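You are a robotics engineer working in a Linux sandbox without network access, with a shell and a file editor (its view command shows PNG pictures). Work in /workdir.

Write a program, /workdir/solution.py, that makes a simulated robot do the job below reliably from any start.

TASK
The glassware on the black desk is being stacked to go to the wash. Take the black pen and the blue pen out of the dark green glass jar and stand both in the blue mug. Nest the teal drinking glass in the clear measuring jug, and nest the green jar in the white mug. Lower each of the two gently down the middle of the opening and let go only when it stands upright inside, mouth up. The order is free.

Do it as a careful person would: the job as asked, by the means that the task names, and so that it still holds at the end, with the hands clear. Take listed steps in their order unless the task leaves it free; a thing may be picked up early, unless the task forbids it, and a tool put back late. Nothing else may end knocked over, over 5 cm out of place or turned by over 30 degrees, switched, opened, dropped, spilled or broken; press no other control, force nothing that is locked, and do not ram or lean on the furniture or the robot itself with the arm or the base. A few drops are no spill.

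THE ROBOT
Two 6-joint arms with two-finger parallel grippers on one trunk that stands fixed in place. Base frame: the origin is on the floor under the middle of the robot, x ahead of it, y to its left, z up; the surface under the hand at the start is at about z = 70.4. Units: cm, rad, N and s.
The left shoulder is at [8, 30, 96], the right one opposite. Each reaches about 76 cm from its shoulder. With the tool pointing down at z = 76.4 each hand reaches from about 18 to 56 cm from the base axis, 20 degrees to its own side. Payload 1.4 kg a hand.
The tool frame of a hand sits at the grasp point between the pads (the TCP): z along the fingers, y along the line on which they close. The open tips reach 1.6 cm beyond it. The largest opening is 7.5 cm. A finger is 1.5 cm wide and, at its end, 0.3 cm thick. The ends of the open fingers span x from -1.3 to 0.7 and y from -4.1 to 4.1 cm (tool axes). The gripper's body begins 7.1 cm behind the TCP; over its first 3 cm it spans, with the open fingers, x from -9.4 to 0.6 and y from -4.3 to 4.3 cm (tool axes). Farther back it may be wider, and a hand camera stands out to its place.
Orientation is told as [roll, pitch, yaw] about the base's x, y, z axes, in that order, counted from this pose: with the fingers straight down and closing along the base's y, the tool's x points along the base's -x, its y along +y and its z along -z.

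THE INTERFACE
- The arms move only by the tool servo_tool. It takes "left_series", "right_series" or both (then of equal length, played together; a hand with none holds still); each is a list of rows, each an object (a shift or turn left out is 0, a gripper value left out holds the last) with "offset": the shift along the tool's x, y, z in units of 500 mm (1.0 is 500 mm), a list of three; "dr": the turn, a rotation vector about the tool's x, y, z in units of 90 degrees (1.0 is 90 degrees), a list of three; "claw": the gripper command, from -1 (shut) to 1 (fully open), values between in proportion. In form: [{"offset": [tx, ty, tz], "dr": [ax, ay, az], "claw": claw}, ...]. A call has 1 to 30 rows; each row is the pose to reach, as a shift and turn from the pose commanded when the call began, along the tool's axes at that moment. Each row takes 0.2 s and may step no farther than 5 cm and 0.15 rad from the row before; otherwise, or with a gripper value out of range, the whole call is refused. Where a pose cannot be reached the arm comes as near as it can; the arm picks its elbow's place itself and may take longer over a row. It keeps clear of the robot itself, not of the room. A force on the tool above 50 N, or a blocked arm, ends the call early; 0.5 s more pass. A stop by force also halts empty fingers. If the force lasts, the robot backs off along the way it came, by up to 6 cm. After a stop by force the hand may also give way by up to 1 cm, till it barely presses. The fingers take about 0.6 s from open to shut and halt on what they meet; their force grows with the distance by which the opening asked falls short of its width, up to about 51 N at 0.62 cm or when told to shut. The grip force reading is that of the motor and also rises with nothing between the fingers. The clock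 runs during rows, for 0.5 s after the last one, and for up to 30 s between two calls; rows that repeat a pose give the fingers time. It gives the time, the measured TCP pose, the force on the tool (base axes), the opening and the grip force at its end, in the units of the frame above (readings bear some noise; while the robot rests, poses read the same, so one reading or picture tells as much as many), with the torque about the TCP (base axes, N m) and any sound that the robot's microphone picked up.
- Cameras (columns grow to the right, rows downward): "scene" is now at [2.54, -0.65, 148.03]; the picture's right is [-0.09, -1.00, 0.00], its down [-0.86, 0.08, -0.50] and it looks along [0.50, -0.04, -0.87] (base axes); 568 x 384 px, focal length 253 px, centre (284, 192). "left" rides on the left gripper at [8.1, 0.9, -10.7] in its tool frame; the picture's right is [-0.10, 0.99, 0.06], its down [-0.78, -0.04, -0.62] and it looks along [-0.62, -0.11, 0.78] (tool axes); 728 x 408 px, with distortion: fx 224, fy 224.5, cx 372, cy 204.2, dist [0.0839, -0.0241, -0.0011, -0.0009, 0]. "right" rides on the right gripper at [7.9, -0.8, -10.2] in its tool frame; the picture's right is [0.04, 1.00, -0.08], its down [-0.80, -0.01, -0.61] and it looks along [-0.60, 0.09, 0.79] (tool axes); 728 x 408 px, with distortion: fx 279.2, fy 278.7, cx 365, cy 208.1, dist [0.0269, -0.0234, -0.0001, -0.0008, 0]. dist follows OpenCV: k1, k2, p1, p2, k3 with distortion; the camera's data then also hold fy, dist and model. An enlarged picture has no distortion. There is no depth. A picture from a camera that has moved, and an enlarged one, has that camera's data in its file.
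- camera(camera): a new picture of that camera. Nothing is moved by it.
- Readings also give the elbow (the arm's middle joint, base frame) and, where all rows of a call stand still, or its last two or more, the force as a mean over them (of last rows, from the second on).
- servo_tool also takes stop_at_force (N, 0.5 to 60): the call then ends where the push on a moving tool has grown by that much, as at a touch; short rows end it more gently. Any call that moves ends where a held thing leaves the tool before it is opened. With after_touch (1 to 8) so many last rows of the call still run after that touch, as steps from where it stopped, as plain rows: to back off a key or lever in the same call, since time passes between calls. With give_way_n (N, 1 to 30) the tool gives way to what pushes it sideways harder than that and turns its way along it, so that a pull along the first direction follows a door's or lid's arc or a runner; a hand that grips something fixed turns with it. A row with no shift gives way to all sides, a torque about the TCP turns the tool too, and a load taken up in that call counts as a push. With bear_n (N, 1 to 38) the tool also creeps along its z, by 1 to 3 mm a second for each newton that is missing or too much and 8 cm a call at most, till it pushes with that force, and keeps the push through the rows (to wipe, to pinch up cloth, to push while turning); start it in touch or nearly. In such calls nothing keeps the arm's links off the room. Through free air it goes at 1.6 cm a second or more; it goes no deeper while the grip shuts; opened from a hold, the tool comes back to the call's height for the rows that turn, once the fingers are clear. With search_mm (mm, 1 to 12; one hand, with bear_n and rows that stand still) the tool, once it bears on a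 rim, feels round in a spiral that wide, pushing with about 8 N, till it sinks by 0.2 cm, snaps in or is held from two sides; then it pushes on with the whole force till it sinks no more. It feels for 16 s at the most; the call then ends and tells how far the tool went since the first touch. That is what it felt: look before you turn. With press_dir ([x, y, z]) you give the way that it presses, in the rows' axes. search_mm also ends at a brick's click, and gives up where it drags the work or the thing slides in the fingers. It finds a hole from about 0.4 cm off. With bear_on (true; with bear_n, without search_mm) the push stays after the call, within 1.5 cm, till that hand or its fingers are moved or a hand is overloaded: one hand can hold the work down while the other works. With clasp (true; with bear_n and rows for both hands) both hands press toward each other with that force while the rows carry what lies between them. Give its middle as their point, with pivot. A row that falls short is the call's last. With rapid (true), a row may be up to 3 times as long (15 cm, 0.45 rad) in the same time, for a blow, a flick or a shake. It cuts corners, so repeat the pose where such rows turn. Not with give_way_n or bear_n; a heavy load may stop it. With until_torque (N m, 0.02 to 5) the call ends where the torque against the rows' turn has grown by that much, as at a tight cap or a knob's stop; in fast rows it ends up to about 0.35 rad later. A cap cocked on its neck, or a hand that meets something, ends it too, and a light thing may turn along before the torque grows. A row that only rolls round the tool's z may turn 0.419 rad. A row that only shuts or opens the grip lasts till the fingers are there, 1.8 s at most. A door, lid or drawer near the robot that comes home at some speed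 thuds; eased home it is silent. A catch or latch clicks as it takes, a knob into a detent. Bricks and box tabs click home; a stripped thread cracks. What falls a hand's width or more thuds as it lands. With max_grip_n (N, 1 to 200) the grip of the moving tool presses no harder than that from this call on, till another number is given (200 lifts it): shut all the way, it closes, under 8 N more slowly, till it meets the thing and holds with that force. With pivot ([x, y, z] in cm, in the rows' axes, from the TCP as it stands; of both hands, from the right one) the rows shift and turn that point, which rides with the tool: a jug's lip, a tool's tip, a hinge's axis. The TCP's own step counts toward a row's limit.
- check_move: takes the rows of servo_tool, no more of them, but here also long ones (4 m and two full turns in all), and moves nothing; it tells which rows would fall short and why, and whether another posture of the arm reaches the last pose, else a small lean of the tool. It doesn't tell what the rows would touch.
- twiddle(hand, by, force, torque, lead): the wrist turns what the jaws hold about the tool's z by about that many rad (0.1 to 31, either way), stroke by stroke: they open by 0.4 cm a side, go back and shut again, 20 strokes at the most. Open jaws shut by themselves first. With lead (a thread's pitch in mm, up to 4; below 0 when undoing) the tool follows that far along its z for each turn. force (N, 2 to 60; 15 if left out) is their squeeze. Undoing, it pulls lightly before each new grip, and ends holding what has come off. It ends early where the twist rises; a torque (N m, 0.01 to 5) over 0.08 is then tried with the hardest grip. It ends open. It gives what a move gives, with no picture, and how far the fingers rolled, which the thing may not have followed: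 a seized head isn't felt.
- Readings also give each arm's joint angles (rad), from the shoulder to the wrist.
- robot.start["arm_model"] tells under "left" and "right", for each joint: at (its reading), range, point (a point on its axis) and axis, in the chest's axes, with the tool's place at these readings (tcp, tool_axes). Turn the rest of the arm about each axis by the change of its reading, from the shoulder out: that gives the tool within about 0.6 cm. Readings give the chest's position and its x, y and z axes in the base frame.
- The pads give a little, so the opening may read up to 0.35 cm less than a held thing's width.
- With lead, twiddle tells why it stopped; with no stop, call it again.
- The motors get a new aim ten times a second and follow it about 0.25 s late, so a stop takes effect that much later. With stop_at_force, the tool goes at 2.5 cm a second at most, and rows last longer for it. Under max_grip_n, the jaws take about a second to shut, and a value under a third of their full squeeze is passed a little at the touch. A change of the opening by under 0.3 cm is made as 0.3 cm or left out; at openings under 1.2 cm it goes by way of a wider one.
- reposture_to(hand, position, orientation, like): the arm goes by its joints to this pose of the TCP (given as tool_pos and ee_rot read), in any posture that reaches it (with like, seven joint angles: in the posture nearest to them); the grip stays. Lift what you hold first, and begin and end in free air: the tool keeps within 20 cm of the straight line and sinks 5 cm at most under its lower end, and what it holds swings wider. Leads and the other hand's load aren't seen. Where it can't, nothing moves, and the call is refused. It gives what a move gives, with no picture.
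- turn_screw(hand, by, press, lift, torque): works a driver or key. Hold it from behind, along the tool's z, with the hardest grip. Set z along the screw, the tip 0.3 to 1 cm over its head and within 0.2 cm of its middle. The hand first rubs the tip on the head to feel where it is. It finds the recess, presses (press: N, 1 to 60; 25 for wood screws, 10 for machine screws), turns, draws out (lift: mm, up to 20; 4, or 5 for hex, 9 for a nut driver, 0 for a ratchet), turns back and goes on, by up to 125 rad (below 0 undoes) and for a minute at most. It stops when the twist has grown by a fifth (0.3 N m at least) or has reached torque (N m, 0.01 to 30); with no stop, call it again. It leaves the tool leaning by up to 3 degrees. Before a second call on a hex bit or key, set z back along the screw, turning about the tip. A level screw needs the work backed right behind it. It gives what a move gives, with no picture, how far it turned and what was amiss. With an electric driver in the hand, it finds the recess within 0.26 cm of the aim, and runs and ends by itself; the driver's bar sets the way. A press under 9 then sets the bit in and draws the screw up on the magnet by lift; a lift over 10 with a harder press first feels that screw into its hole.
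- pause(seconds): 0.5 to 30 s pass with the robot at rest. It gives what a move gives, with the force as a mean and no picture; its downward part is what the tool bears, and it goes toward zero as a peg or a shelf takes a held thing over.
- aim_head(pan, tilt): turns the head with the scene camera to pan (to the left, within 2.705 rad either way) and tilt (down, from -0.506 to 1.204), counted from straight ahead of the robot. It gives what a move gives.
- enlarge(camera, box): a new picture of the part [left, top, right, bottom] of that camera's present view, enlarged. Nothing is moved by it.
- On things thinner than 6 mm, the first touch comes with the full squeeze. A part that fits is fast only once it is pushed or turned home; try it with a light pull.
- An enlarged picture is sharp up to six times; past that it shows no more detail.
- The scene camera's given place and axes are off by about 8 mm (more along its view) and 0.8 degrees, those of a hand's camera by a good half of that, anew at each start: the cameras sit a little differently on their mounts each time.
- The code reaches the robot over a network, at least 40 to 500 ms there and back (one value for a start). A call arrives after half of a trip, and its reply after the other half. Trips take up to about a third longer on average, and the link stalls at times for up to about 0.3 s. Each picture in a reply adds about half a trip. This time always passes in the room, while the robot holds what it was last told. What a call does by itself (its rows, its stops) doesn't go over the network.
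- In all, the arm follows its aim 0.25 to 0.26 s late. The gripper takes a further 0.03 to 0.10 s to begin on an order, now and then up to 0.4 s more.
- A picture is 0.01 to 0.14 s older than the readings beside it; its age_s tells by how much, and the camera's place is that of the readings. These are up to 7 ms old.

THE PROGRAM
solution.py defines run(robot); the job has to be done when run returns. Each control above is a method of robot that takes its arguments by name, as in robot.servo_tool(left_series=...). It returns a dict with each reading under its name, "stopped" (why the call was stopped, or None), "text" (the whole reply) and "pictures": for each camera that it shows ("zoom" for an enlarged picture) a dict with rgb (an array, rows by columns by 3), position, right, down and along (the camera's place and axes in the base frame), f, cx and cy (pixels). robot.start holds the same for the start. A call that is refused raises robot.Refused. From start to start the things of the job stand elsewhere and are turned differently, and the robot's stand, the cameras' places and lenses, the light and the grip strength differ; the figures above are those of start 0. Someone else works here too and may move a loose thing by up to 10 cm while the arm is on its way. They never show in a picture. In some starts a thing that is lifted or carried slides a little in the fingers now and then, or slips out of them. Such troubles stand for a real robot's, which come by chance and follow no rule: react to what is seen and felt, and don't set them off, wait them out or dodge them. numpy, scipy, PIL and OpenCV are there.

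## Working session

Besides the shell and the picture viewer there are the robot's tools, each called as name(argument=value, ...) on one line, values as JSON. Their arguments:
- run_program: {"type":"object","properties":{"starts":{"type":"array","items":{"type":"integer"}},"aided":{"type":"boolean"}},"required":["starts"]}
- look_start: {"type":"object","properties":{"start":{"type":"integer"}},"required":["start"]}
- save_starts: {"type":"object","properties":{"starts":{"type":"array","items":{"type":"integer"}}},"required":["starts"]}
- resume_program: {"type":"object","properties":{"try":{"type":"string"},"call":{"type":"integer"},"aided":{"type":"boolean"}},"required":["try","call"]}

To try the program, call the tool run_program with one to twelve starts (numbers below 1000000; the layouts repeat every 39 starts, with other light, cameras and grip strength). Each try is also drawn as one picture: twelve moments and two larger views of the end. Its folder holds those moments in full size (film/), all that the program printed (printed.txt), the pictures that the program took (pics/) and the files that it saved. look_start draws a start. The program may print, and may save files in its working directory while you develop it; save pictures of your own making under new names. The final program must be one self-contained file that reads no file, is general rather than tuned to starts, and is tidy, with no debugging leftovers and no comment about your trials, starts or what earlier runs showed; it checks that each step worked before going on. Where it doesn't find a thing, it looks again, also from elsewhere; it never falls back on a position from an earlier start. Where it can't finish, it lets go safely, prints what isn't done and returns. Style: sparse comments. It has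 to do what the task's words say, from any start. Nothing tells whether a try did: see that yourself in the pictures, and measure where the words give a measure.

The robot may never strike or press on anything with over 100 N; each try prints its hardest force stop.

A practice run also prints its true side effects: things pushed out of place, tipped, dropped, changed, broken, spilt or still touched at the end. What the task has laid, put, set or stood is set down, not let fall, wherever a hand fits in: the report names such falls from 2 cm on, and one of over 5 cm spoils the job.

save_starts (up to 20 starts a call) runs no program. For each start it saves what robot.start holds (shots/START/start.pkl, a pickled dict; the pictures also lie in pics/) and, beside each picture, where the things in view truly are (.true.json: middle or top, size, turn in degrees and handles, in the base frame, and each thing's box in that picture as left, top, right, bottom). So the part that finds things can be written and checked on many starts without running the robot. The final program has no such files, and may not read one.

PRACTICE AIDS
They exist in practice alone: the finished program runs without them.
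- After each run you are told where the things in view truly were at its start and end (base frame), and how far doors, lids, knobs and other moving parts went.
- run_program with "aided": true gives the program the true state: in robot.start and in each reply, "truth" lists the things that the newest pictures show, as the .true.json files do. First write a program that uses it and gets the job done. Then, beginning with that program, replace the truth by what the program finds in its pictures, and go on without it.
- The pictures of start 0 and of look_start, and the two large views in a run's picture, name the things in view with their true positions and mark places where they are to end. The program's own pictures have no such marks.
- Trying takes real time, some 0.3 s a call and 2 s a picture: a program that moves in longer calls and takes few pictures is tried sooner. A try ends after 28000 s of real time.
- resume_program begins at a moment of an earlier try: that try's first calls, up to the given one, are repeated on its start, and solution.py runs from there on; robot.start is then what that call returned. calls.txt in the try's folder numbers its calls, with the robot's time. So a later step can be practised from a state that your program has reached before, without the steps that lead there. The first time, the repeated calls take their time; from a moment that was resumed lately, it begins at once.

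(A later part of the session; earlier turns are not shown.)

```bash
cd /workdir && cat src/c_world.py
```

```text
# ------------------------------------------------------------------------------------- world

Trace = namedtuple('Trace', 'kind points part pixels normals scale')


class World:
    """What is known of the vessels, the furniture and the errors of the robot's readings."""

    RESIDUAL = np.array([0.1] * 3 + [0.003] * 3)

    def __init__(self):
        spreads = {'desk': [1.5], 'scene': [0.5, 0.5, 1.0] + [0.01] * 3, 'head': [0.0007] * 3}
        for side in SIDES:
            spreads[side, 'offsets'] = np.radians([1, 0.8, 0.8, 2, 2.5, 4])
            spreads[side, 'gains'] = [0.003] * 6
            spreads[side, 'mount'] = [0.2] * 3 + [0.006] * 3
            spreads[side, 'rest'] = self.RESIDUAL
        # A vessel has x, y, height of its foot over the desk, two tilts and its own height.
        spreads.update({kind: [0.0] * 5 + [0.02 * shape.height] for kind, shape in SHAPES.items()})
        ends = np.cumsum([len(s) for s in spreads.values()])
        self.at = {name: np.arange(end - len(s), end) for (name, s), end in zip(spreads.items(), ends)}
        self.state = np.zeros(ends[-1])
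        self.state[self.at['desk']] = 74.0
        for side in SIDES:
            self.state[self.at[side, 'gains']] = JOINT_GAINS[side]
        for kind, shape in SHAPES.items():
            self.state[self.at[kind][5]] = shape.height
        self.cov = np.diag(np.concatenate(list(spreads.values()))**2)
        # The workplace varies in size as a whole, and so does each set of vessels.
        for group in (['desk', *SHAPES], ['glass', 'jug'], ['blue', 'white', 'jar']):
            index = [self.at[name][-1] for name in group]
            self.cov[np.ix_(index, index)] += 0.06**2 * np.outer(self.state[index], self.state[index])
        self.known = []
        self.held = {}
        self.mounts = {side: np.zeros(3) for side in SIDES}
        self.pens, self.homes = {}, dict.fromkeys(PENS, 'jar')
        self.synth = self.last_tools = None
        self.rng = np.random.default_rng(0)

    @property
    def desk(self):
        return self.state[self.at['desk'][0]]

    def height(self, kind):
        return self.state[self.at[kind][5]]

    def foot(self, kind):
        return self.state[self.at[kind][:3]] + self.desk * UP

    def middle(self, kind):
        return self.foot(kind) + self.height(kind) / 2 * UP

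    def seat(self, kind):
        return self.foot(kind) + SHAPES[kind].floor * self.height(kind) * UP

    def mouth(self, kind):
        return self.foot(kind) + self.height(kind) * UP

    def bores(self, kind):
        """Inner radii at the floor and at the mouth."""
        shape = SHAPES[kind]
        return (np.array([shape.foot - shape.heel, shape.mouth]) - shape.wall) * self.height(kind)

    def nested(self, kind):
        return kind not in self.held and norm((self.foot(kind) - self.foot(NESTS[kind]))[:2]) < 4

    def mates(self, name, kind):
        """The ends of the other pens in this vessel."""
        return [ends for mate, ends in self.pens.items() if mate != name and self.homes[mate] == kind]

    def pen_size(self):
        return PEN_LENGTH * self.height('jar'), PEN_RADIUS * self.height('jar')

    def loosen(self, name, spread):
        index = self.at[name][:len(spread)]
        self.cov[index, index] += np.square(spread)

    def fade(self, name, keep, spread):
        index = self.at[name][:len(spread)]
        self.state[index] *= keep
        self.cov[index] *= keep
        self.cov[:, index] *= keep
        self.loosen(name, np.sqrt(1 - keep**2) * np.asarray(spread))

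    def put(self, kind, values, spread):
        self.fade(kind, 0, spread)
        self.state[self.at[kind][:len(values)]] = values

    def take(self, kind, side, tool):
        self.held[kind] = (side, inv(tool) @ pose(self.foot(kind)))
        self.put(kind, [0] * 5, [0.2, 0.2, 0.1, 0, 0])

    def jiggle(self, kind, shift, swing):
        """Allow for a vessel having shifted and, if it is held, swung about its rim."""
        self.loosen(kind, [shift] * (3 if kind in self.held else 2))
        if kind in self.held:
            lever = 0.9 * self.height(kind)
            swings = swing * np.array([[0, lever, 0, 1, 0, 0], [-lever, 0, 0, 0, 1, 0]])
            self.cov[np.ix_(self.at[kind], self.at[kind])] += swings.T @ swings

    def leave(self, kind, foot):
        self.held.pop(kind, None)
        self.put(kind, [*(foot - self.desk * UP), 0, 0], [0.3, 0.3, 0, 0, 0])

    def tool_error(self, side, told, state=None):
        """Shift and turn from a tool pose as it is read to where the tool truly is."""
        state = self.state if state is None else state
        offsets, gains, mount, rest = (state[..., self.at[side, name]]
                                       for name in ('offsets', 'gains', 'mount', 'rest'))
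        steps = offsets + gains * posture(side, told).angles
        error = np.einsum('...j,...jk->...k', steps, jacobian(side, told)) + rest
        return [error[..., part] + np.einsum('...jk,...k->...j', told[..., :3, :3], mount[..., part])
                for part in (slice(3), slice(3, 6))]

    def true_tool(self, side, told, state=None):
        return moved(told, *self.tool_error(side, told, state))

    def told_tool(self, side, true, rounds=3):
        told = true
        for _ in range(rounds):
            shift, turn = self.tool_error(side, told)
            told = moved(true, -shift, -turn)
        return told

    def camera(self, view, state):
        if view.camera == 'scene':
            error = state[..., self.at['scene']]
            return view.told @ pose(error[..., :3], error[..., 3:] + state[..., self.at['head']])
        told = view.tools[view.camera]
        return (self.true_tool(view.camera, told, state) @ pose(-self.mounts[view.camera])
                @ inv(told) @ view.told)

    def vessel(self, kind, tools, state=None):
        state = self.state if state is None else state
        x, y, z, roll, pitch, _ = np.moveaxis(state[..., self.at[kind]], -1, 0)
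        if kind not in self.held:
            return pose(vec(x, y, z + state[..., self.at['desk'][0]]), vec(roll, pitch, 0))
        side, grip = self.held[kind]
        return self.true_tool(side, tools[side], state) @ grip @ pose(vec(x, y, z), vec(roll, pitch, 0))

    def frame(self, kind, tools, state=None):
        """The vessel's pose, scaled by its height."""
        height = (self.state if state is None else state)[..., self.at[kind][5]]
        return self.vessel(kind, tools, state) * vec(height, height, height, 1)[..., None, :]

    def place(self, view):
        """Set the view's pose, and mask what the arms cover in it."""
        view.pose = self.camera(view, self.state)
        view.frames = {kind: self.frame(kind, view.tools) for kind in self.known}
        view.covered[:] = 0
        for side in SIDES:
            tool, opening = self.true_tool(side, view.tools[side]), view.reading[side + '_grip_width']
            for hull in finger_hulls(opening):
                corners = apply(tool, hull)
                if side == view.camera or apply(inv(view.pose), corners)[:, 2].min() > 2:
                    pixels = cv2.convexHull(view.project(corners).clip(-9000, 9000).astype(np.int32))
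                    margin = 0.8 * view.focal / norm(tool[:3, 3] - view.eye)
                    cv2.fillConvexPoly(view.covered, pixels, 1)
                    cv2.polylines(view.covered, [pixels], True, 1, int(margin) + 1)
            if side != view.camera:
                centres, radii = body_balls(side, tool, opening)
                depths = apply(inv(view.pose), centres)[:, 2]
                for (u, v), radius, depth in zip(view.project(centres), radii, depths):
                    if depth > radius:
                        cv2.circle(view.covered, (int(u), int(v)),
                                   int((radius + 0.4) * view.focal / depth), 1, -1)

    def trace(self, view, kind):
        """The part of a vessel's outline that the view should show."""
        frame = view.frames[kind]
        local, normals, seen, part = outline(kind, apply(inv(frame), [view.eye])[0])
        points = apply(frame, local)
        pixels = view.project(points)
        seen = seen & view.shows(pixels)
        for front in view.frames:
            nested = front == 'jug' and norm((frame - view.frames[front])[:2, 3]) < 4
            if front != kind and not nested:
                seen &= ~behind(front, view.frames[front], view.eye, points)
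        normals = unit((normals @ frame[:3, :3].T @ view.pose[:3, :3])[:, :2])
        scale = view.focal / norm(points.mean(0) - view.eye)
        return Trace(kind, local[seen], part[seen], pixels[seen], normals[seen], scale)

    def linearise(self, view, kinds, root):
        """Traces, each with how its pixels move along the columns of root."""
        self.place(view)
        traces = [t for t in (self.trace(view, kind) for kind in kinds) if len(t.part) >= 8]
        states = self.state + 0.01 * root.T
        cameras = self.camera(view, states)
        return [(t, 100 * (view.project(apply(self.frame(t.kind, view.tools, states), t.points),
                                        cameras) - t.pixels)) for t in traces]

    def update(self, view, kinds):
        """Fit these vessels' outlines: a random search over what is uncertain, then the edges."""
        values, vectors = np.linalg.eigh(self.cov)
        root = (vectors * np.sqrt(abs(values)))[:, values > 1e-12]
        prior, step = self.state, np.zeros(root.shape[1])
        for spread in (1.3, 0.6, 0.25, 0.1):
            fits = self.linearise(view, kinds, root)
            blurs = [spread * np.sqrt((slopes**2).sum(0).mean()) for _, slopes in fits]
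            if max(blurs, default=0) < 2:
                break
            tries = spread * self.rng.normal(size=(3000, len(step)))
            tries[0] = 0
            shown = np.concatenate([slopes.reshape(len(step), -1) for _, slopes in fits], 1)
            ways, sizes, _ = np.linalg.svd(shown, full_matrices=False)
            ways = ways[:, :6][:, spread * sizes[:6] > 6]
            tries = tries @ ways @ ways.T
            merit = -0.5 * ((step + tries)**2).sum(1)
            for (t, slopes), blur in zip(fits, blurs):
                pixels = t.pixels + np.tensordot(tries, slopes, 1)
                outward = np.clip(0.35 * blur, 2.5, 1.5 * t.scale) * t.normals
                merit += (view.contrast(t.kind, t.part, pixels, outward) * view.shows(pixels)).sum(1) * (
                    0.5 if t.kind == 'jug' else 1)
            step = step + tries[merit.argmax()]
            self.state = prior + root @ step
        for reach in (7, 5, 3, 3):
            info, pull = np.eye(len(step)), -step
            view.matches = {}
            for t, slopes in self.linearise(view, kinds, root):
                distance, noise, clear = view.edges(t, reach)
                weight = clear / (1 + (3 * distance / reach / noise)**2)**2 / (1.3 * noise)**2
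                # Blur and glare swell an outline by an unknown part of a pixel.
                weight = np.diag(weight) - np.outer(weight, weight) / (weight.sum() + 0.4**-2)
                rows = (slopes * t.normals).sum(-1)
                info, pull = info + rows @ weight @ rows.T, pull + rows @ weight @ (distance - 0.25)
                view.matches[t.kind] = (np.mean((clear > 0) & (abs(distance) < 1.3 * noise)), len(t.part))
            step = step + np.linalg.solve(info, pull)
            self.state = prior + root @ step
        self.cov = root @ inv(info) @ root.T
        self.place(view)

    def observe(self, view, kinds=None):
        """Learn from the vessels that the view shows where they are expected; return those."""
        kinds = list(self.known if kinds is None else kinds)
        self.fade('head', 0, [0.0007] * 3)
        for side in SIDES:
            shift, turn = difference((self.last_tools or view.tools)[side], view.tools[side])
            self.fade((side, 'rest'), np.exp(-norm(shift) / 15 - norm(turn) / 0.6), self.RESIDUAL)
        self.last_tools = view.tools
        for kind in kinds:
            self.loosen(kind, [0.03, 0.03])
        state, cov, matches = self.state, self.cov, {}
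        while True:
            self.update(view, kinds)
            matches.update(view.matches)
            worst = min(view.matches, key=view.matches.get, default=None)
            if worst is None or view.matches[worst][0] >= 0.55:
                break
            kinds.remove(worst)
            self.state, self.cov = state, cov
        view.matches = matches
        return {kind for kind, (share, count) in matches.items() if share >= 0.55 and count >= 16}

    def shows_nested(self, views, kind):
        """A nest hides most of a vessel's outline, so there its colour has to do."""
        if kind not in NESTS:
            return False
        way = views[-1].frames[kind][:3, 3] - self.mouth(NESTS[kind])
        colours = np.concatenate([view.top_colours(kind) for view in views])
        return norm(way[:2]) < 2.5 and way[2] < 0 and colours.sum() > 0.35 * len(colours)

    def confirm(self, views, kinds, slack):
        """Learn from these views, allowing for more change if need be; return the vessels not seen."""
        before, fits = (self.state, self.cov, self.last_tools), []
        for extra in (0, 0.5, 1):
            self.state, self.cov, self.last_tools = before[0].copy(), before[1].copy(), before[2]
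            for kind in kinds:
                self.jiggle(kind, slack + 0.7 * extra, 0.2 * (slack + extra))
            for view in views:
                if view.camera in SIDES:
                    self.loosen((view.camera, 'rest'), 3 * extra * self.RESIDUAL)
                self.observe(view)
            shares, counts = np.transpose([[view.matches.get(kind, (0, 0)) for kind in kinds] for view in views])
            hits = (shares * counts).sum(1)
            missing = [kind for kind, hit, count in zip(kinds, hits, counts.sum(1))
                       if hit < max(0.48 * count, 14) and not self.shows_nested(views, kind)]
            fits.append((hits.sum() / (counts.sum() + 1) - len(missing) - 0.06 * extra, missing, self.state, self.cov))
            log('confirm', kinds, extra, fits[-1][:2]) if extra or (shares[counts >= 16] < 0.55).any() else 0
            if not missing and (shares[counts >= 16] >= 0.55).all():
                break
        _, missing, *fitted = max(fits, key=lambda fit: fit[0])
        self.state, self.cov = before[:2] if missing else fitted
        for view in views:
            self.place(view)
        return missing

    def candidates(self, view, kind):
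        """The likeliest (x, y, height) for a vessel that stands on the desk, best first."""
        shape, doubt = SHAPES[kind], np.sqrt(self.cov.diagonal()[self.at[kind][5]])
        sizes = self.height(kind) + doubt * np.array([-1.8, -0.9, 0, 0.9, 1.8] if doubt > 0.2 else [0])
        tries = vec(*grid(np.arange(12, 95, 0.7), np.arange(-90, 90, 0.7), sizes))
        body = vec(tries[:, 0], tries[:, 1], self.desk + 0.4 * tries[:, 2])
        body += unit((view.eye - body) * (1, 1, 0)) * shape.foot * tries[:, 2:]
        pixels = view.project(body)[:, None]
        keep = view.shows(pixels)[:, 0]
        if kind in ('white', 'jug'):
            keep &= sample(view.image, pixels)[:, 0].min(1) > (70 if kind == 'white' else 30)
        else:
            keep &= view.colour(kind, pixels)[:, 0] > 0.4
        for neighbour in self.known:
            if neighbour != kind and neighbour not in self.held:
                apart = norm(tries[:, :2] - self.foot(neighbour)[:2], axis=1)
                keep &= (apart > 6) & (apart < 70)
        tries, found = tries[keep], []
        if not len(tries):
            return found

        def merits(places, width):
            feet, heights = vec(places[:, 0], places[:, 1], self.desk), places[:, 2:]
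            local, normals, seen, part = outline(kind, (view.eye - feet) / heights, 4)
            points = feet[:, None] + heights[:, None] * local
            spots = view.project(points)
            blur = np.maximum(width * view.focal / norm(feet - view.eye, axis=1), 1.5)
            outward = unit((normals @ view.pose[:3, :3])[..., :2]) * blur[:, None, None]
            shown = seen & view.shows(spots) & view.unhidden(points, kind)
            return ((view.contrast(kind, part, spots, outward) * shown).sum(1)
                    / np.maximum(shown.sum(1), 20))

        merit = np.concatenate([merits(tries[i:i + 8000], 0.7) for i in range(0, len(tries), 8000)])
        while len(found) < 6 and merit.max() > 0.35:
            best = tries[merit.argmax()]
            merit[norm(tries[:, :2] - best[:2], axis=1) < 4] = 0
            near = best + self.rng.normal(size=(600, 3)) * (0.4, 0.4, 0.4 * doubt)
            fine = merits(near, 0.3)
            found.append((fine.max(), *near[fine.argmax()]))
        return [place for value, *place in sorted(found, reverse=True) if value > 0.45]

    def adopt(self, view, kind, place):
        """Accept a vessel at a new place if its outline fits there."""
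        state, cov, known = self.state.copy(), self.cov.copy(), list(self.known)
        x, y, height = place
        self.put(kind, [x, y, 0, 0, 0], [0.7, 0.7, 0, 0, 0])
        if kind not in known:
            self.known.append(kind)
            # Were the desk higher, the same picture would show a nearer and smaller vessel.
            link, desk, drop = np.eye(len(state)), self.at['desk'][0], view.eye[2] - self.desk
            link[self.at[kind][:2], desk] = (view.eye[:2] - (x, y)) / drop
            self.cov = link @ self.cov @ link.T
            row = link[self.at[kind][5]] + link[desk] * height / drop
            gain = self.cov @ row / (row @ self.cov @ row + 0.6**2)
            self.state = self.state + gain * (height - self.height(kind))
            self.cov = self.cov - np.outer(gain, row @ self.cov)
        if kind in self.observe(view) and view.matches[kind][0] > 0.62 and view.matches[kind][1] >= 28:
            return True
        self.state, self.cov, self.known = state, cov, known
        self.place(view)
        return False

    def fit_pen(self, views, name, build, tries, spread, mates=()):
        """Refine the best of these tries; build turns them into a pen's ends and a prior merit."""
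        radius = self.pen_size()[1]
        for shrink in (1, 0.5, 0.2, 0):
            ends, merit = build(tries)
            total, count = np.sum([view.pen_evidence(name, ends, radius, mates) for view in views], 0)
            merit = merit + total / (0.7 * count + 0.3 * np.median(count) + 3) - sum(
                segment_gap(along(ends, 8)[:, 5:], mate).min(1) < 1.5 * radius for mate in mates)
            best = tries[np.argsort(-merit)[:int(1 + 25 * shrink)]].repeat(60, 0)
            tries = best + shrink * np.asarray(spread) * self.rng.normal(size=best.shape)
        return ends[merit.argmax()], merit.max()

    def standing_pen(self, views, name, kind):
        """The best fit for a pen that stands in this vessel, and its merit."""
        length, radius = self.pen_size()
        room, centres = self.bores(kind) - radius + 0.15, np.array([self.seat(kind), self.mouth(kind)])

        def build(tries):
            offsets = tries / np.maximum(norm(tries, axis=-1) / room, 1)[..., None]
            ends = centres + vec(offsets[..., 0], offsets[..., 1], 0)
            ends[:, 1] = ends[:, 0] + length * unit(ends[:, 1] - ends[:, 0])
            # A pen at rest mostly stands upright or leans on the rim.
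            unrest = np.minimum(norm(offsets[:, 1] - offsets[:, 0], axis=1), room[1] - norm(offsets[:, 1], axis=1))
            return ends, -0.05 * unrest.clip(0.1, 0.8)

        return self.fit_pen(views, name, build, self.rng.uniform(-1, 1, (6000, 2, 2)) * room[:, None],
                            [[0.7], [0.25]], self.mates(name, kind))

    def sighted_pen(self, view, name):
        """The best fit for a known pen, shifted across the view's line of sight, and its merit."""
        ends = self.pens[name]
        sight = unit(ends[1] - view.eye)

        def build(tries):
            shifts = tries - np.outer(tries @ sight, sight)
            return ends + shifts[:, None], -0.1 * (shifts**2).sum(1)

        return self.fit_pen([view], name, build, 0.6 * self.rng.normal(size=(800, 3)), 0.15)

    def held_pen(self, views, name, tool, grip):
        """The best fit for a pen that may have slid or swung between the fingers, and its merit."""
        spread = np.array([0.3, 0.1, 0.4, 0.1])

        def build(tries):
            slips = pose(tries[:, :3], vec(0, tries[:, 3], 0))
            return apply(tool @ slips, grip), -0.02 * norm(tries / spread, axis=1)

        return self.fit_pen(views, name, build, 2 * spread * self.rng.normal(size=(2500, 4)), spread / 3)

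    def fit_mount(self, side, views):
        """Find how far the hand's camera sits from where it is told, by the open fingers."""
        view, best = views[0], np.zeros(3)
        field = np.mean([v.edge_field() for v in views], 0)
        camera, (points, ways) = inv(view.tools[side]) @ view.told, finger_edges(side)
        double = 2 * bearing(view.project(points + 0.1 * ways, camera) - view.project(points, camera))
        for blur, span in ((3, 1.3), (1, 0.35), (1, 0.1)):
            tries = best + span * vec(*grid(*[np.linspace(-1, 1, 17)] * 3))
            found = sample(cv2.GaussianBlur(field, (0, 0), blur),
                           view.project(points + tries[:, None], camera))
            best = tries[(found * vec(np.cos(double), np.sin(double))).sum((1, 2)).argmin()]
        self.mounts[side] = best

    def fit_synth(self, views):
        """Place the furniture by the synthesizer's wooden cheek, its last keys and the screen."""
        size = self.desk / SYNTH_DESK
        cheek = np.linspace(-5.5, 20, 14)
        top = np.interp(cheek, (-6.8, 8.3, 22), (12, 13.2, 24.5))
        keys = np.linspace(0, 10, 7)
        probes = [('wood', 1, vec(cheek, -2.3, top)), ('wood', -1, vec(cheek, -0.4, top)),
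                  ('wood', 0.5, vec(cheek, -3.3, 7)), ('wood', -0.5, vec(cheek, -4.3, 4)),
                  ('wood', -0.4, vec(-8, -2.3, [3, 4, 5])), ('pale', 0.5, vec(-5.5, keys, 11.4)),
                  ('pale', -0.5, vec(-8.5, keys, 11))]
        for inset in (-1.1, -0.4, 0.4, 1.1):
            weight = 0.3 * np.sign(inset)
            probes += [('pale', weight, vec(26.3, -30.1 - inset, np.linspace(15, 45, 8))),
                       ('pale', weight, vec(26.3, np.linspace(-33, -85, 10), 12.8 + inset))]
        maps = []
        for view in views:
            r, g, b = np.moveaxis(view.image, -1, 0)
            wood = np.minimum(r - g, 1.5 * (g - b)) / (r + 12) / 0.12 - 0.7
            maps.append({'wood': wood.clip(0, 1), 'pale': (view.image.min(-1) / 50 - 1.2).clip(0, 1)})
        feet = np.array([self.foot(kind) for kind in self.known])

        def frames(tries):
            return pose(vec(tries[:, 0], tries[:, 1], self.desk), vec(0, 0, tries[:, 2]))

        def merits(tries, used):
            total = 0
            for name, weight, points in used:
                points, found, count = apply(frames(tries), size * points), 0, 0
                for view, colours in zip(views, maps):
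                    pixels = view.project(points)
                    shown = view.shows(pixels)
                    found, count = found + sample(colours[name], pixels) * shown, count + shown
                total = total + weight * (found / np.maximum(count, 1)).mean(1)
            return total

        tries = vec(*grid(np.arange(8, 80, 1.2), np.arange(-45, 85, 1.2), np.arange(-1.2, 1.2, 0.07)))
        for foot in feet:
            way = foot[:2] - tries[:, :2]
            aside = way[:, 0] * np.sin(tries[:, 2]) - way[:, 1] * np.cos(tries[:, 2])
            tries = tries[(aside > 5) & (norm(way, axis=1) < 85)]
        tries = tries[merits(tries, [('wood', 1, probes[0][2][1::4])]) > 0.2]
        if not len(tries):
            return False
        for spread in (1, 0.5, 0.2):
            best = tries[np.argsort(-merits(tries, probes))[:8]]
            tries = best.repeat(200, 0) + spread * self.rng.normal(size=(1600, 3)) * (0.8, 0.8, 0.04)
        merit = merits(tries, probes)
        if merit.max() > 1.0:
            self.synth = frames(tries)[merit.argmax()]
        return self.synth is not None
```

```bash
cd /workdir && cat src/d_plan.py src/e_rig.py
```

```text
# ---------------------------------------------------------------------------------- planning

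IMPOSSIBLE = 200.0


def corner_gap(*outside):
    """Distance to a convex body, given how far outside each of its faces a point is."""
    outside = np.array(outside)
    return norm(outside.clip(0), axis=0) + outside.max(0).clip(max=0)


class Planner:
    """Rates tool poses for one arm by reach and clearance, and finds ways between them."""

    def __init__(self, world, side, other_tool, opening, load=None):
        self.world, self.side, self.opening, self.load = world, side, opening, load
        self.other_arm = np.vstack([body_balls(other(side), other_tool, FULL_OPENING)[0][[6, 11, 15, 18, 20]],
                                    other_tool[:3, 3]])

    def gaps(self, centres, radii, spare=(), bare=()):
        """The least clearance of these balls, leaving out the spared vessels and the pens of the bare ones."""
        world, gaps = self.world, []
        x, y, z = np.moveaxis(centres, -1, 0)
        for kind in world.known:
            if kind in spare or kind in world.held:
                continue
            shape, foot, height = SHAPES[kind], world.foot(kind), world.height(kind)
            away, over = np.hypot(x - foot[0], y - foot[1]), z - foot[2]
            gaps.append(corner_gap(away - shape.mouth * height - (kind == 'jug'), over - height))
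            if shape.handle:  # it may be on any side, so its ring is avoided but not forbidden
                gaps.append(np.maximum(corner_gap(away - shape.handle * height, over - 0.87 * height) + 1,
                                       radii + 0.2))
            if kind in world.homes.values() and kind not in bare:
                pens = corner_gap(away - 1.45 * shape.mouth * height, over - 1.33 * world.height('jar'))
                gaps.append(np.maximum(pens, radii + (1.5 if kind == 'blue' else -9)))
        gaps.append(corner_gap(x - 15, abs(y) - 40, z - 90.5))
        if world.synth is not None:
            size = world.desk / SYNTH_DESK
            x, y, z = np.moveaxis(apply(inv(world.synth), centres), -1, 0) / size
            gaps += [size * corner_gap(*faces) for faces in (
                (-8.5 - x, -3.6 - y, z - 14),  # keyboard
                (5 - x, -3.6 - y, 0.77 * (z - 14) - 0.64 * (x - 5)),  # sloping panel
                (13 - x, -7.5 - y, 25 - z),  # case on top
                (-27 - x, x + 13, 23 - y, z - 35),  # guitar bag
                (26 - x, y + 27.8, 10 - z),  # monitor
                (-x, y + 88, z - 30))]  # laptop
        return (np.min(gaps, 0) - radii).min(-1)

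    def cost(self, tools, spare=()):
        """The fingers and the load may come as near as they like to the spared vessels."""
        told = self.world.told_tool(self.side, tools, 1)
        room = np.minimum(posture(self.side, tools).room, posture(self.side, told).room)
        cost = 25 * (1 - room / 0.2).clip(0)**2 + IMPOSSIBLE * (room < 0)
        centres, radii = body_balls(self.side, tools, self.opening)
        gap = np.min([self.gaps(centres, radii, (), spare), (centres[..., 2] - radii).min(-1) - self.world.desk - 4,
                      norm(centres[..., ::2, None, :] - self.other_arm, axis=-1).min((-1, -2)) - 10], 0)
        ends = finger_balls(self.opening)
        ends = ends if self.load is None else np.vstack([ends, self.load])
        tips = apply(tools, ends[:, :3])
        gap = np.minimum(gap, self.gaps(tips, ends[:, 3], spare))
        for pen in self.world.mates(None, 'blue'):
            clear = (segment_gap(centres, pen) - radii).min(-1)
            if 'blue' not in spare:
                clear = np.minimum(clear, (segment_gap(tips, pen) - ends[:, 3]).min(-1))
            cost = cost + 20 * (1 - clear / 3).clip(0, 2)**2
        return cost + 20 * (1 - gap / 3.5).clip(0)**2 + IMPOSSIBLE * (gap < 0)

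    def route(self, start, goal, spare=()):
        """Two poses on the way and the goal. The spared vessels count only away from the ends."""
        ends, parts, rng = np.array([start, goal]), np.arange(1, 8) / 7, self.world.rng
        inward = unit((shoulder(self.side) - ends[:, :3, 3]) * (1, 1, 0))
        aside = np.cross(UP, inward)
        floor = self.cost(ends, spare)
        # Each via pose: part of the way toward the other end, up, inward, aside, pitch.
        centre, spread = np.array([[0.15, 4, 2, 0, 0.05]] * 2), np.array([0.2, 6, 6, 5, 0.15])
        for shrink in (1, 0.6, 0.35, 0.2):
            tries = centre + shrink * spread * rng.normal(size=(90, 2, 5))
            tries[0], tries[1] = centre, (0.33, 0, 0, 0, 0)
            vias = [moved(between(ends[i], ends[1 - i], t[:, 0].clip(0, 0.5)),
                          t[:, [1]].clip(0) * UP + t[:, [2]] * inward[i] + t[:, [3]] * aside[i],
                          t[:, [4]] * aside[i]) for i, t in enumerate(tries.swapaxes(0, 1))]
            legs = list(zip([start + 0 * vias[0]] + vias, vias + [goal + 0 * vias[0]]))
            path = np.concatenate([between(a, b, parts) for a, b in legs], 1)
            near = norm(path[:, :, None, :3, 3] - ends[:, :3, 3], axis=-1) < 2.5
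            cost = (self.cost(path) - (near * floor).max(-1)).clip(0)
            if spare:
                cost[near.any(-1)] = (self.cost(path[near.any(-1)], spare) - floor.max()).clip(0)
            high = 0 if self.load is None else 0.15 * path[..., 2, 3].mean(1)
            total = high + cost.mean(1) + 0.5 * cost.max(1) + sum(
                0.1 * norm(shift, axis=-1) + 1.5 * norm(turn, axis=-1)
                for shift, turn in (difference(a, b) for a, b in legs))
            best = total.argmin()
            centre = tries[best]
        if cost[best].max() > IMPOSSIBLE:
            raise Setback('no clear way for the %s arm' % self.side)
        return [vias[0][best], vias[1][best], goal]


# ---------------------------------------------------------------------------- moving, looking

def rest_pose(side, swing):
    swing = swing * SIDES[side]
    raised = max(swing * SIDES[side], 0)
    return tool_pose(shoulder(side) + 20 * level(swing) + (10 + 7 * raised) * UP, swing, 0.4 + 0.36 * raised)


def perch(side, swing=0.1):
    """A place for a watching hand, close to its shoulder."""
    return shoulder(side) + 21 * level(swing * SIDES[side]) + 10 * UP


class Rig:
    """Moves the tools to true poses and takes pictures for the world model."""

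    def __init__(self, robot):
        self.robot, self.reading, self.world = robot, robot.start, World()
        self.lenses = robot.start['pictures']
        self.command = self.tools
        self.asked = {side: FULL_OPENING for side in SIDES}
        self.loads = {side: None for side in SIDES}
        self.play = {}
        first = {name: View(name, picture, self.reading) for name, picture in self.lenses.items()}
        self.brackets = {side: inv(self.tools[side]) @ first[side].told for side in SIDES}
        self.head = first['scene']

    @property
    def tools(self):
        return {side: read_pose(self.reading, side) for side in SIDES}

    def tool(self, side):
        return self.world.true_tool(side, read_pose(self.reading, side))

    def opening(self, side):
        return self.reading[side + '_grip_width']

    def planner(self, side, opening=None, laden=True):
        opening = opening or max(self.opening(side), self.asked[side])
        return Planner(self.world, side, self.tool(other(side)), opening, self.loads[side] if laden else None)

    def sag(self, side, tool):
        laden = any(holder == side for holder, _ in self.world.held.values())
        return laden * JOINT_SAG * jacobian(side, tool)[:, 2]

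    def send(self, side, commands, openings=(), **options):
        openings = np.r_[openings, np.full(len(commands), self.asked[side])]
        for first in range(0, len(commands), 30):
            chunk = commands[first:first + 30]
            steps = inv(self.command[side]) @ chunk
            rows = [{'offset': (step[:3, 3] / 50).tolist(), 'dr': (turn / (np.pi / 2)).tolist(),
                     'claw': float(2 * opening / FULL_OPENING - 1)}
                    for step, turn, opening in zip(steps, turn_of(steps), openings[first:])]
            self.reading = self.robot.servo_tool(**{side + '_series': rows}, **options)
            self.command[side] = chunk[-1]
            shift, turn = difference(self.tools[side], chunk[-1])
            astray = norm(shift) > 5.5 or norm(turn) > 0.17
            if self.reading['stopped'] or 'out of reach' in self.reading['text']:
                log('resync', shift, turn, self.reading['text'].count('out of reach'))
                self.command[side] = self.tools[side]
            if self.reading['stopped'] or astray:
                raise Stopped(self.reading['stopped'] or 'the %s arm fell short' % side)

    def follow(self, side, goals, pace=2.5, **options):
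        """Go through true poses, easing in and out; pace is the longest step of a row."""
        told = [self.world.told_tool(side, goal) for goal in goals]
        knots = [self.command[side]] + [turned(side, tool, self.sag(side, tool)) for tool in told]
        lengths = [max(norm(shift) / pace, norm(turn) / 0.045 / pace, 1e-6)
                   for shift, turn in map(difference, knots, knots[1:])]
        marks = np.r_[0, np.cumsum(lengths)]
        count = int(marks[-1]) + 4
        speeds = np.minimum(np.minimum(np.arange(count) + 1, count - np.arange(count)), 4)
        places = np.interp(np.cumsum(speeds) / speeds.sum() * marks[-1], marks, np.arange(len(marks)))
        legs = np.minimum(places.astype(int), len(goals) - 1)
        self.send(side, np.array([between(knots[i], knots[i + 1], [place - i])[0]
                                  for i, place in zip(legs, places)]), **options)
        self.play.pop(side, None)

    def nudge(self, side, goal, pace=0.6):
        """Step to a nearby true pose, leading each joint by the lag that its friction causes."""
        before, (shift, turn) = self.tools[side], difference(self.tool(side), goal)
        wanted = joint_steps(side, before, moved(before, shift, turn))
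        sag, usual = self.sag(side, before), JOINT_PLAY * norm(before[:3, 3] - shoulder(side))
        lag = joint_steps(side, before, self.command[side]) - sag
        low, high = self.play.get(side, (-usual, usual))
        low, high = np.minimum(low, lag), np.maximum(high, lag)
        lead = (np.where(wanted > 0, high, low) - lag) * np.interp(abs(wanted), (0, 0.003, 0.02), (0, 0.75, 1))
        start = turned(side, self.command[side], lead)
        count = int(max(norm(shift), 15 * abs(wanted).max()) / pace) + 1
        self.send(side, np.concatenate([
            between(self.command[side], start, [0.45, 0.8]),
            between(start, moved(start, shift, turn), np.arange(1, count + 1) / count)]))
        went = joint_steps(side, before, self.tools[side])
        lag = (joint_steps(side, self.tools[side], self.command[side]) - sag).clip(-0.03, 0.03)
        self.play[side] = (np.where(went < -0.001, (lag + low) / 2, low - 0.003 * (wanted < -0.002)),
                           np.where(went > 0.001, (lag + high) / 2, high + 0.003 * (wanted > 0.002)))
        log('nudge', ' | '.join('%3.0f %3.0f %3.0f' % tuple(1000 * v) for v in np.c_[wanted, went, lag]), difference(goal, self.tool(side))[0])

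    def settle(self, side, goal, within=0.1):
        for _ in range(5):
            shift, turn = difference(self.tool(side), goal)
            if norm(shift * (1, 1, 0.4)) < within and norm(turn) < 0.08 * within:
                break
            self.nudge(side, goal)

    def travel(self, side, goal, spare=()):
        way = self.planner(side).route(self.tool(side), goal, spare)
        self.follow(side, way, 3.0 if self.loads[side] is None else 2.0)

    def grip(self, side, opening, **options):
        """Move the fingers; they close by degrees, so that what they meet can give way."""
        ramp = np.arange(opening, self.asked[side], 0.5)[::-1]
        self.asked[side] = min(opening, FULL_OPENING)
        self.send(side, np.array([self.command[side]] * (len(ramp) + 4)), ramp, **options)

    def release(self, side, opening):
        self.loads[side] = None
        self.grip(side, opening)

    def descend(self, side, goal, step=1.5):
        """Go down in short steps; return how far above goal something stopped the tool."""
        start = self.tool(side)
        count = int(norm(difference(start, goal)[0]) / step) + 1
        for stage in between(start, goal, np.arange(1, count + 1) / count):
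            unpressed = self.command[side]
            for _ in range(2):
                self.nudge(side, stage, pace=0.4)
                log('descend', difference(stage, self.tool(side))[0], difference(self.command[side], self.tools[side])[0], self.reading[side + '_wrist_force'])
                if self.tool(side)[2, 3] - stage[2, 3] < 0.45:
                    break
            else:
                gap = self.tool(side)[2, 3] - goal[2, 3]
                self.send(side, between(self.command[side], unpressed, [0.25, 0.5, 0.75]))
                self.play.pop(side)
                return gap
        return 0.0

    def rise(self, side, height):
        tool = self.tool(side)
        for part in (0.25, 1):
            self.nudge(side, moved(tool, part * height * UP))

    def back_off(self, side):
        lifts = np.arange(0, 17, 2.0)
        lift = lifts[(self.planner(side).cost(moved(self.tool(side), lifts[:, None] * UP)) + lifts).argmin()]
        if lift:
            self.rise(side, lift)

    def peer(self, side, target, place, turn=0.0, shyness=30):
        """Bring a hand near place, with its camera on target and its arm out of the head's view."""
        offset = place - shoulder(side)
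        swings, outs, ups, turns, dips = grid(np.arange(-1.5, 1.51, 0.1), (-4, 0, 4), (0, 5),
                                              np.arange(-0.5, 0.51, 0.1), (-0.2, 0, 0.2))
        places = (shoulder(side) + np.maximum(norm(offset[:2]) + outs, 21)[:, None] * level(swings)
                  + (offset[2] + ups)[:, None] * UP)
        ways = target - places
        aims = np.arctan2(norm(ways[:, :2], axis=1) + 13, 4 - ways[:, 2]) - 0.4
        tools = tool_pose(places, bearing(ways) + turns, aims + dips)
        centres, radii = body_balls(side, tools, FULL_OPENING)
        clear = (segment_gap(centres, np.array([self.head.eye, target])) - radii).min(-1)
        cost = (norm(places - place, axis=1) + 40 * (turns - turn)**2 + 80 * dips**2
                + shyness * (1 - clear / 6).clip(0, 1) + 3 * self.planner(side).cost(tools))
        shift, turn = difference(self.tool(side), tools[cost.argmin()])
        if norm(shift) > 3 or norm(turn) > 0.25:
            self.travel(side, tools[cost.argmin()])

    def watch(self, target, swing=0.1):
        """Draw the empty hands back to where their cameras see target."""
        for side in sorted(SIDES, key=lambda s: -norm(self.tool(s)[:2, 3] - shoulder(s)[:2])):
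            if self.loads[side] is None:
                self.peer(side, target, perch(side, swing))

    def aim(self, pan, tilt):
        self.reading = self.robot.aim_head(pan=float(pan), tilt=float(min(tilt, 1.2)))
        self.head = View('scene', self.robot.camera(camera='scene')['pictures']['scene'], self.reading)
        self.world.place(self.head)
        return self.head

    def look(self, camera, around=None, margin=0.0):
        """A new view; given points, enlarged to them and margin (cm) around them."""
        lens = self.lenses[camera]
        size = np.array(lens['rgb'].shape[1::-1], float)
        low, high = 0 * size, size
        if around is not None:
            eye = (self.world.camera(self.head, self.world.state) if camera == 'scene' else
                   self.tool(camera) @ pose(-self.world.mounts[camera]) @ self.brackets[camera])
            local = apply(inv(eye), np.reshape(around, (-1, 3)))
            rays = np.vstack([(local[:, :2] + s * margin) / local[:, 2:].clip(1) for s in (1, -1)])
            rays *= 1 + lens.get('dist', [0])[0] * (rays**2).sum(1, keepdims=True).clip(0, 1)
            pixels = np.clip(lens['f'] * rays + (lens['cx'], lens['cy']), 0, size)
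            half = size * np.clip((np.ptp(pixels, axis=0) / size).max(), 1 / 5.5, 1) / 2
            middle = np.clip((pixels.min(0) + pixels.max(0)) / 2, half, size - half)
            low, high = middle - half, middle + half
        reply = self.robot.enlarge(camera=camera, box=np.r_[low, high].round().tolist())
        view = View(camera, reply['pictures']['zoom'], self.reading)
        self.world.place(view)
        return view

    def search(self, view, kind):
        """Look for a vessel anywhere on the desk in a view that is still current."""
        world = self.world
        world.place(view)
        for x, y, height in world.candidates(view, kind)[:3]:
            near = view if view.camera != 'scene' else self.look(
                'scene', (x, y, world.desk + height / 2), 0.6 * height + 3)
            if world.adopt(near, kind, (x, y, height)):
                return True
        return False

    def face_work(self):
        way = np.mean([self.world.middle(kind) for kind in self.world.known], 0) - self.head.eye
        return self.aim(bearing(way) + 0.1, np.arctan2(-way[2], norm(way[:2])) - 0.05)

    def glance(self, side, target):
        """Hand views toward target from poses close to the robot."""
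        views = []
        for swing, turn in ((0.4, 0), (0, 0.4), (-0.3, -0.4), (-0.7, 0.1)):
            self.peer(side, target, perch(side, swing), turn * SIDES[side], 0)
            views.append(self.look(side))
        self.peer(side, target, perch(side))
        self.world.fit_mount(side, views)
        return views

    def survey(self):
        """Find the vessels and the synthesizer, and calibrate both hands on the vessels."""
        world, views = self.world, []

        def search_all(view):
            for kind in SHAPES:
                if kind not in world.known and (world.known or kind not in ('white', 'jug')):
                    self.search(view, kind)
            views.append(view)

        for side in SIDES:
            x, y, z = self.tool(side)[:3, 3]
            self.follow(side, [tool_pose((x, y, max(z, 101)), 0, 0.4), rest_pose(side, 0.1)], 3.0)
        for swing in (1.1, -0.7, 0.4):
            for side in SIDES:
                self.follow(side, [rest_pose(side, swing / 2), rest_pose(side, swing)], 3.0)
            for pan in (0, 0.8, -0.8):
                if len(world.known) < len(SHAPES):
                    search_all(self.aim(pan, 0.95))
            middle = np.array([50, 0, world.desk])
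            if world.known:
                search_all(self.face_work())
                middle = np.mean([world.foot(kind) for kind in world.known], 0)
            for side in sorted(SIDES, key=lambda s: norm(middle - shoulder(s))):
                taken = self.glance(side, middle)
                for view in taken:
                    world.observe(view)
                for view in taken:
                    search_all(view)
            for view in views:
                world.place(view)
            if len(world.known) == len(SHAPES) and world.fit_synth(views):
                return
        raise Setback('could not find: ' + ', '.join(
            [NAMES[kind] for kind in SHAPES if kind not in world.known] or ['the synthesizer']))

    def inspect(self, kinds, slack=0.15, also=()):
        """Look closely at these vessels with every camera; return the views and those not seen."""
        world, points = self.world, list(also)
        for kind in kinds:
            top = 1.7 if kind in world.homes.values() else 1
            points += list(apply(world.frame(kind, self.tools), [[0, 0, 0], [0, 0, top]]))
        margin = max(SHAPES[kind].mouth * world.height(kind) for kind in kinds) + 1.5
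        hands = sorted(SIDES, key=lambda side: -norm(self.tool(side)[:3, 3] - points[-1]))
        views = [self.look(camera, points, margin) for camera in ('scene', *hands)]
        return views, world.confirm(views, kinds, slack)

    def refind(self, kind):
        """Search for a vessel that is no longer where it was."""
        world = self.world
        for swing in (None, 0.1, 0.8, -0.5):
            if swing is not None:
                self.watch(world.foot(kind), swing)
            for camera in ('scene', *SIDES):
                if self.search(self.look(camera), kind) and not self.inspect([kind])[1]:
                    return
        raise Setback('lost sight of the ' + NAMES[kind])

    def locate(self, kind):
        """Close views of a standing vessel, wherever it is now."""
        views, missing = self.inspect([kind])
        if missing:
            self.refind(kind)
            views = self.inspect([kind])[0]
        return views

    def circle(self, kind):
        """Views of a vessel's mouth from all cameras, with two close ones from either side."""
        world = self.world
        self.watch(world.mouth(kind))
        views, mouth = self.locate(kind), world.mouth(kind)
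        side = min(SIDES, key=lambda s: norm(mouth - shoulder(s)))
        for turn in (-0.5, 0.5):
            self.peer(side, mouth, mouth - 17 * level(bearing(mouth - shoulder(side)) + turn) + 13 * UP, 0, 0)
            views.append(self.look(side, [world.foot(kind), mouth + 6 * UP], 6))
            world.confirm(views[-1:], [kind], 0.05)
        return views
```

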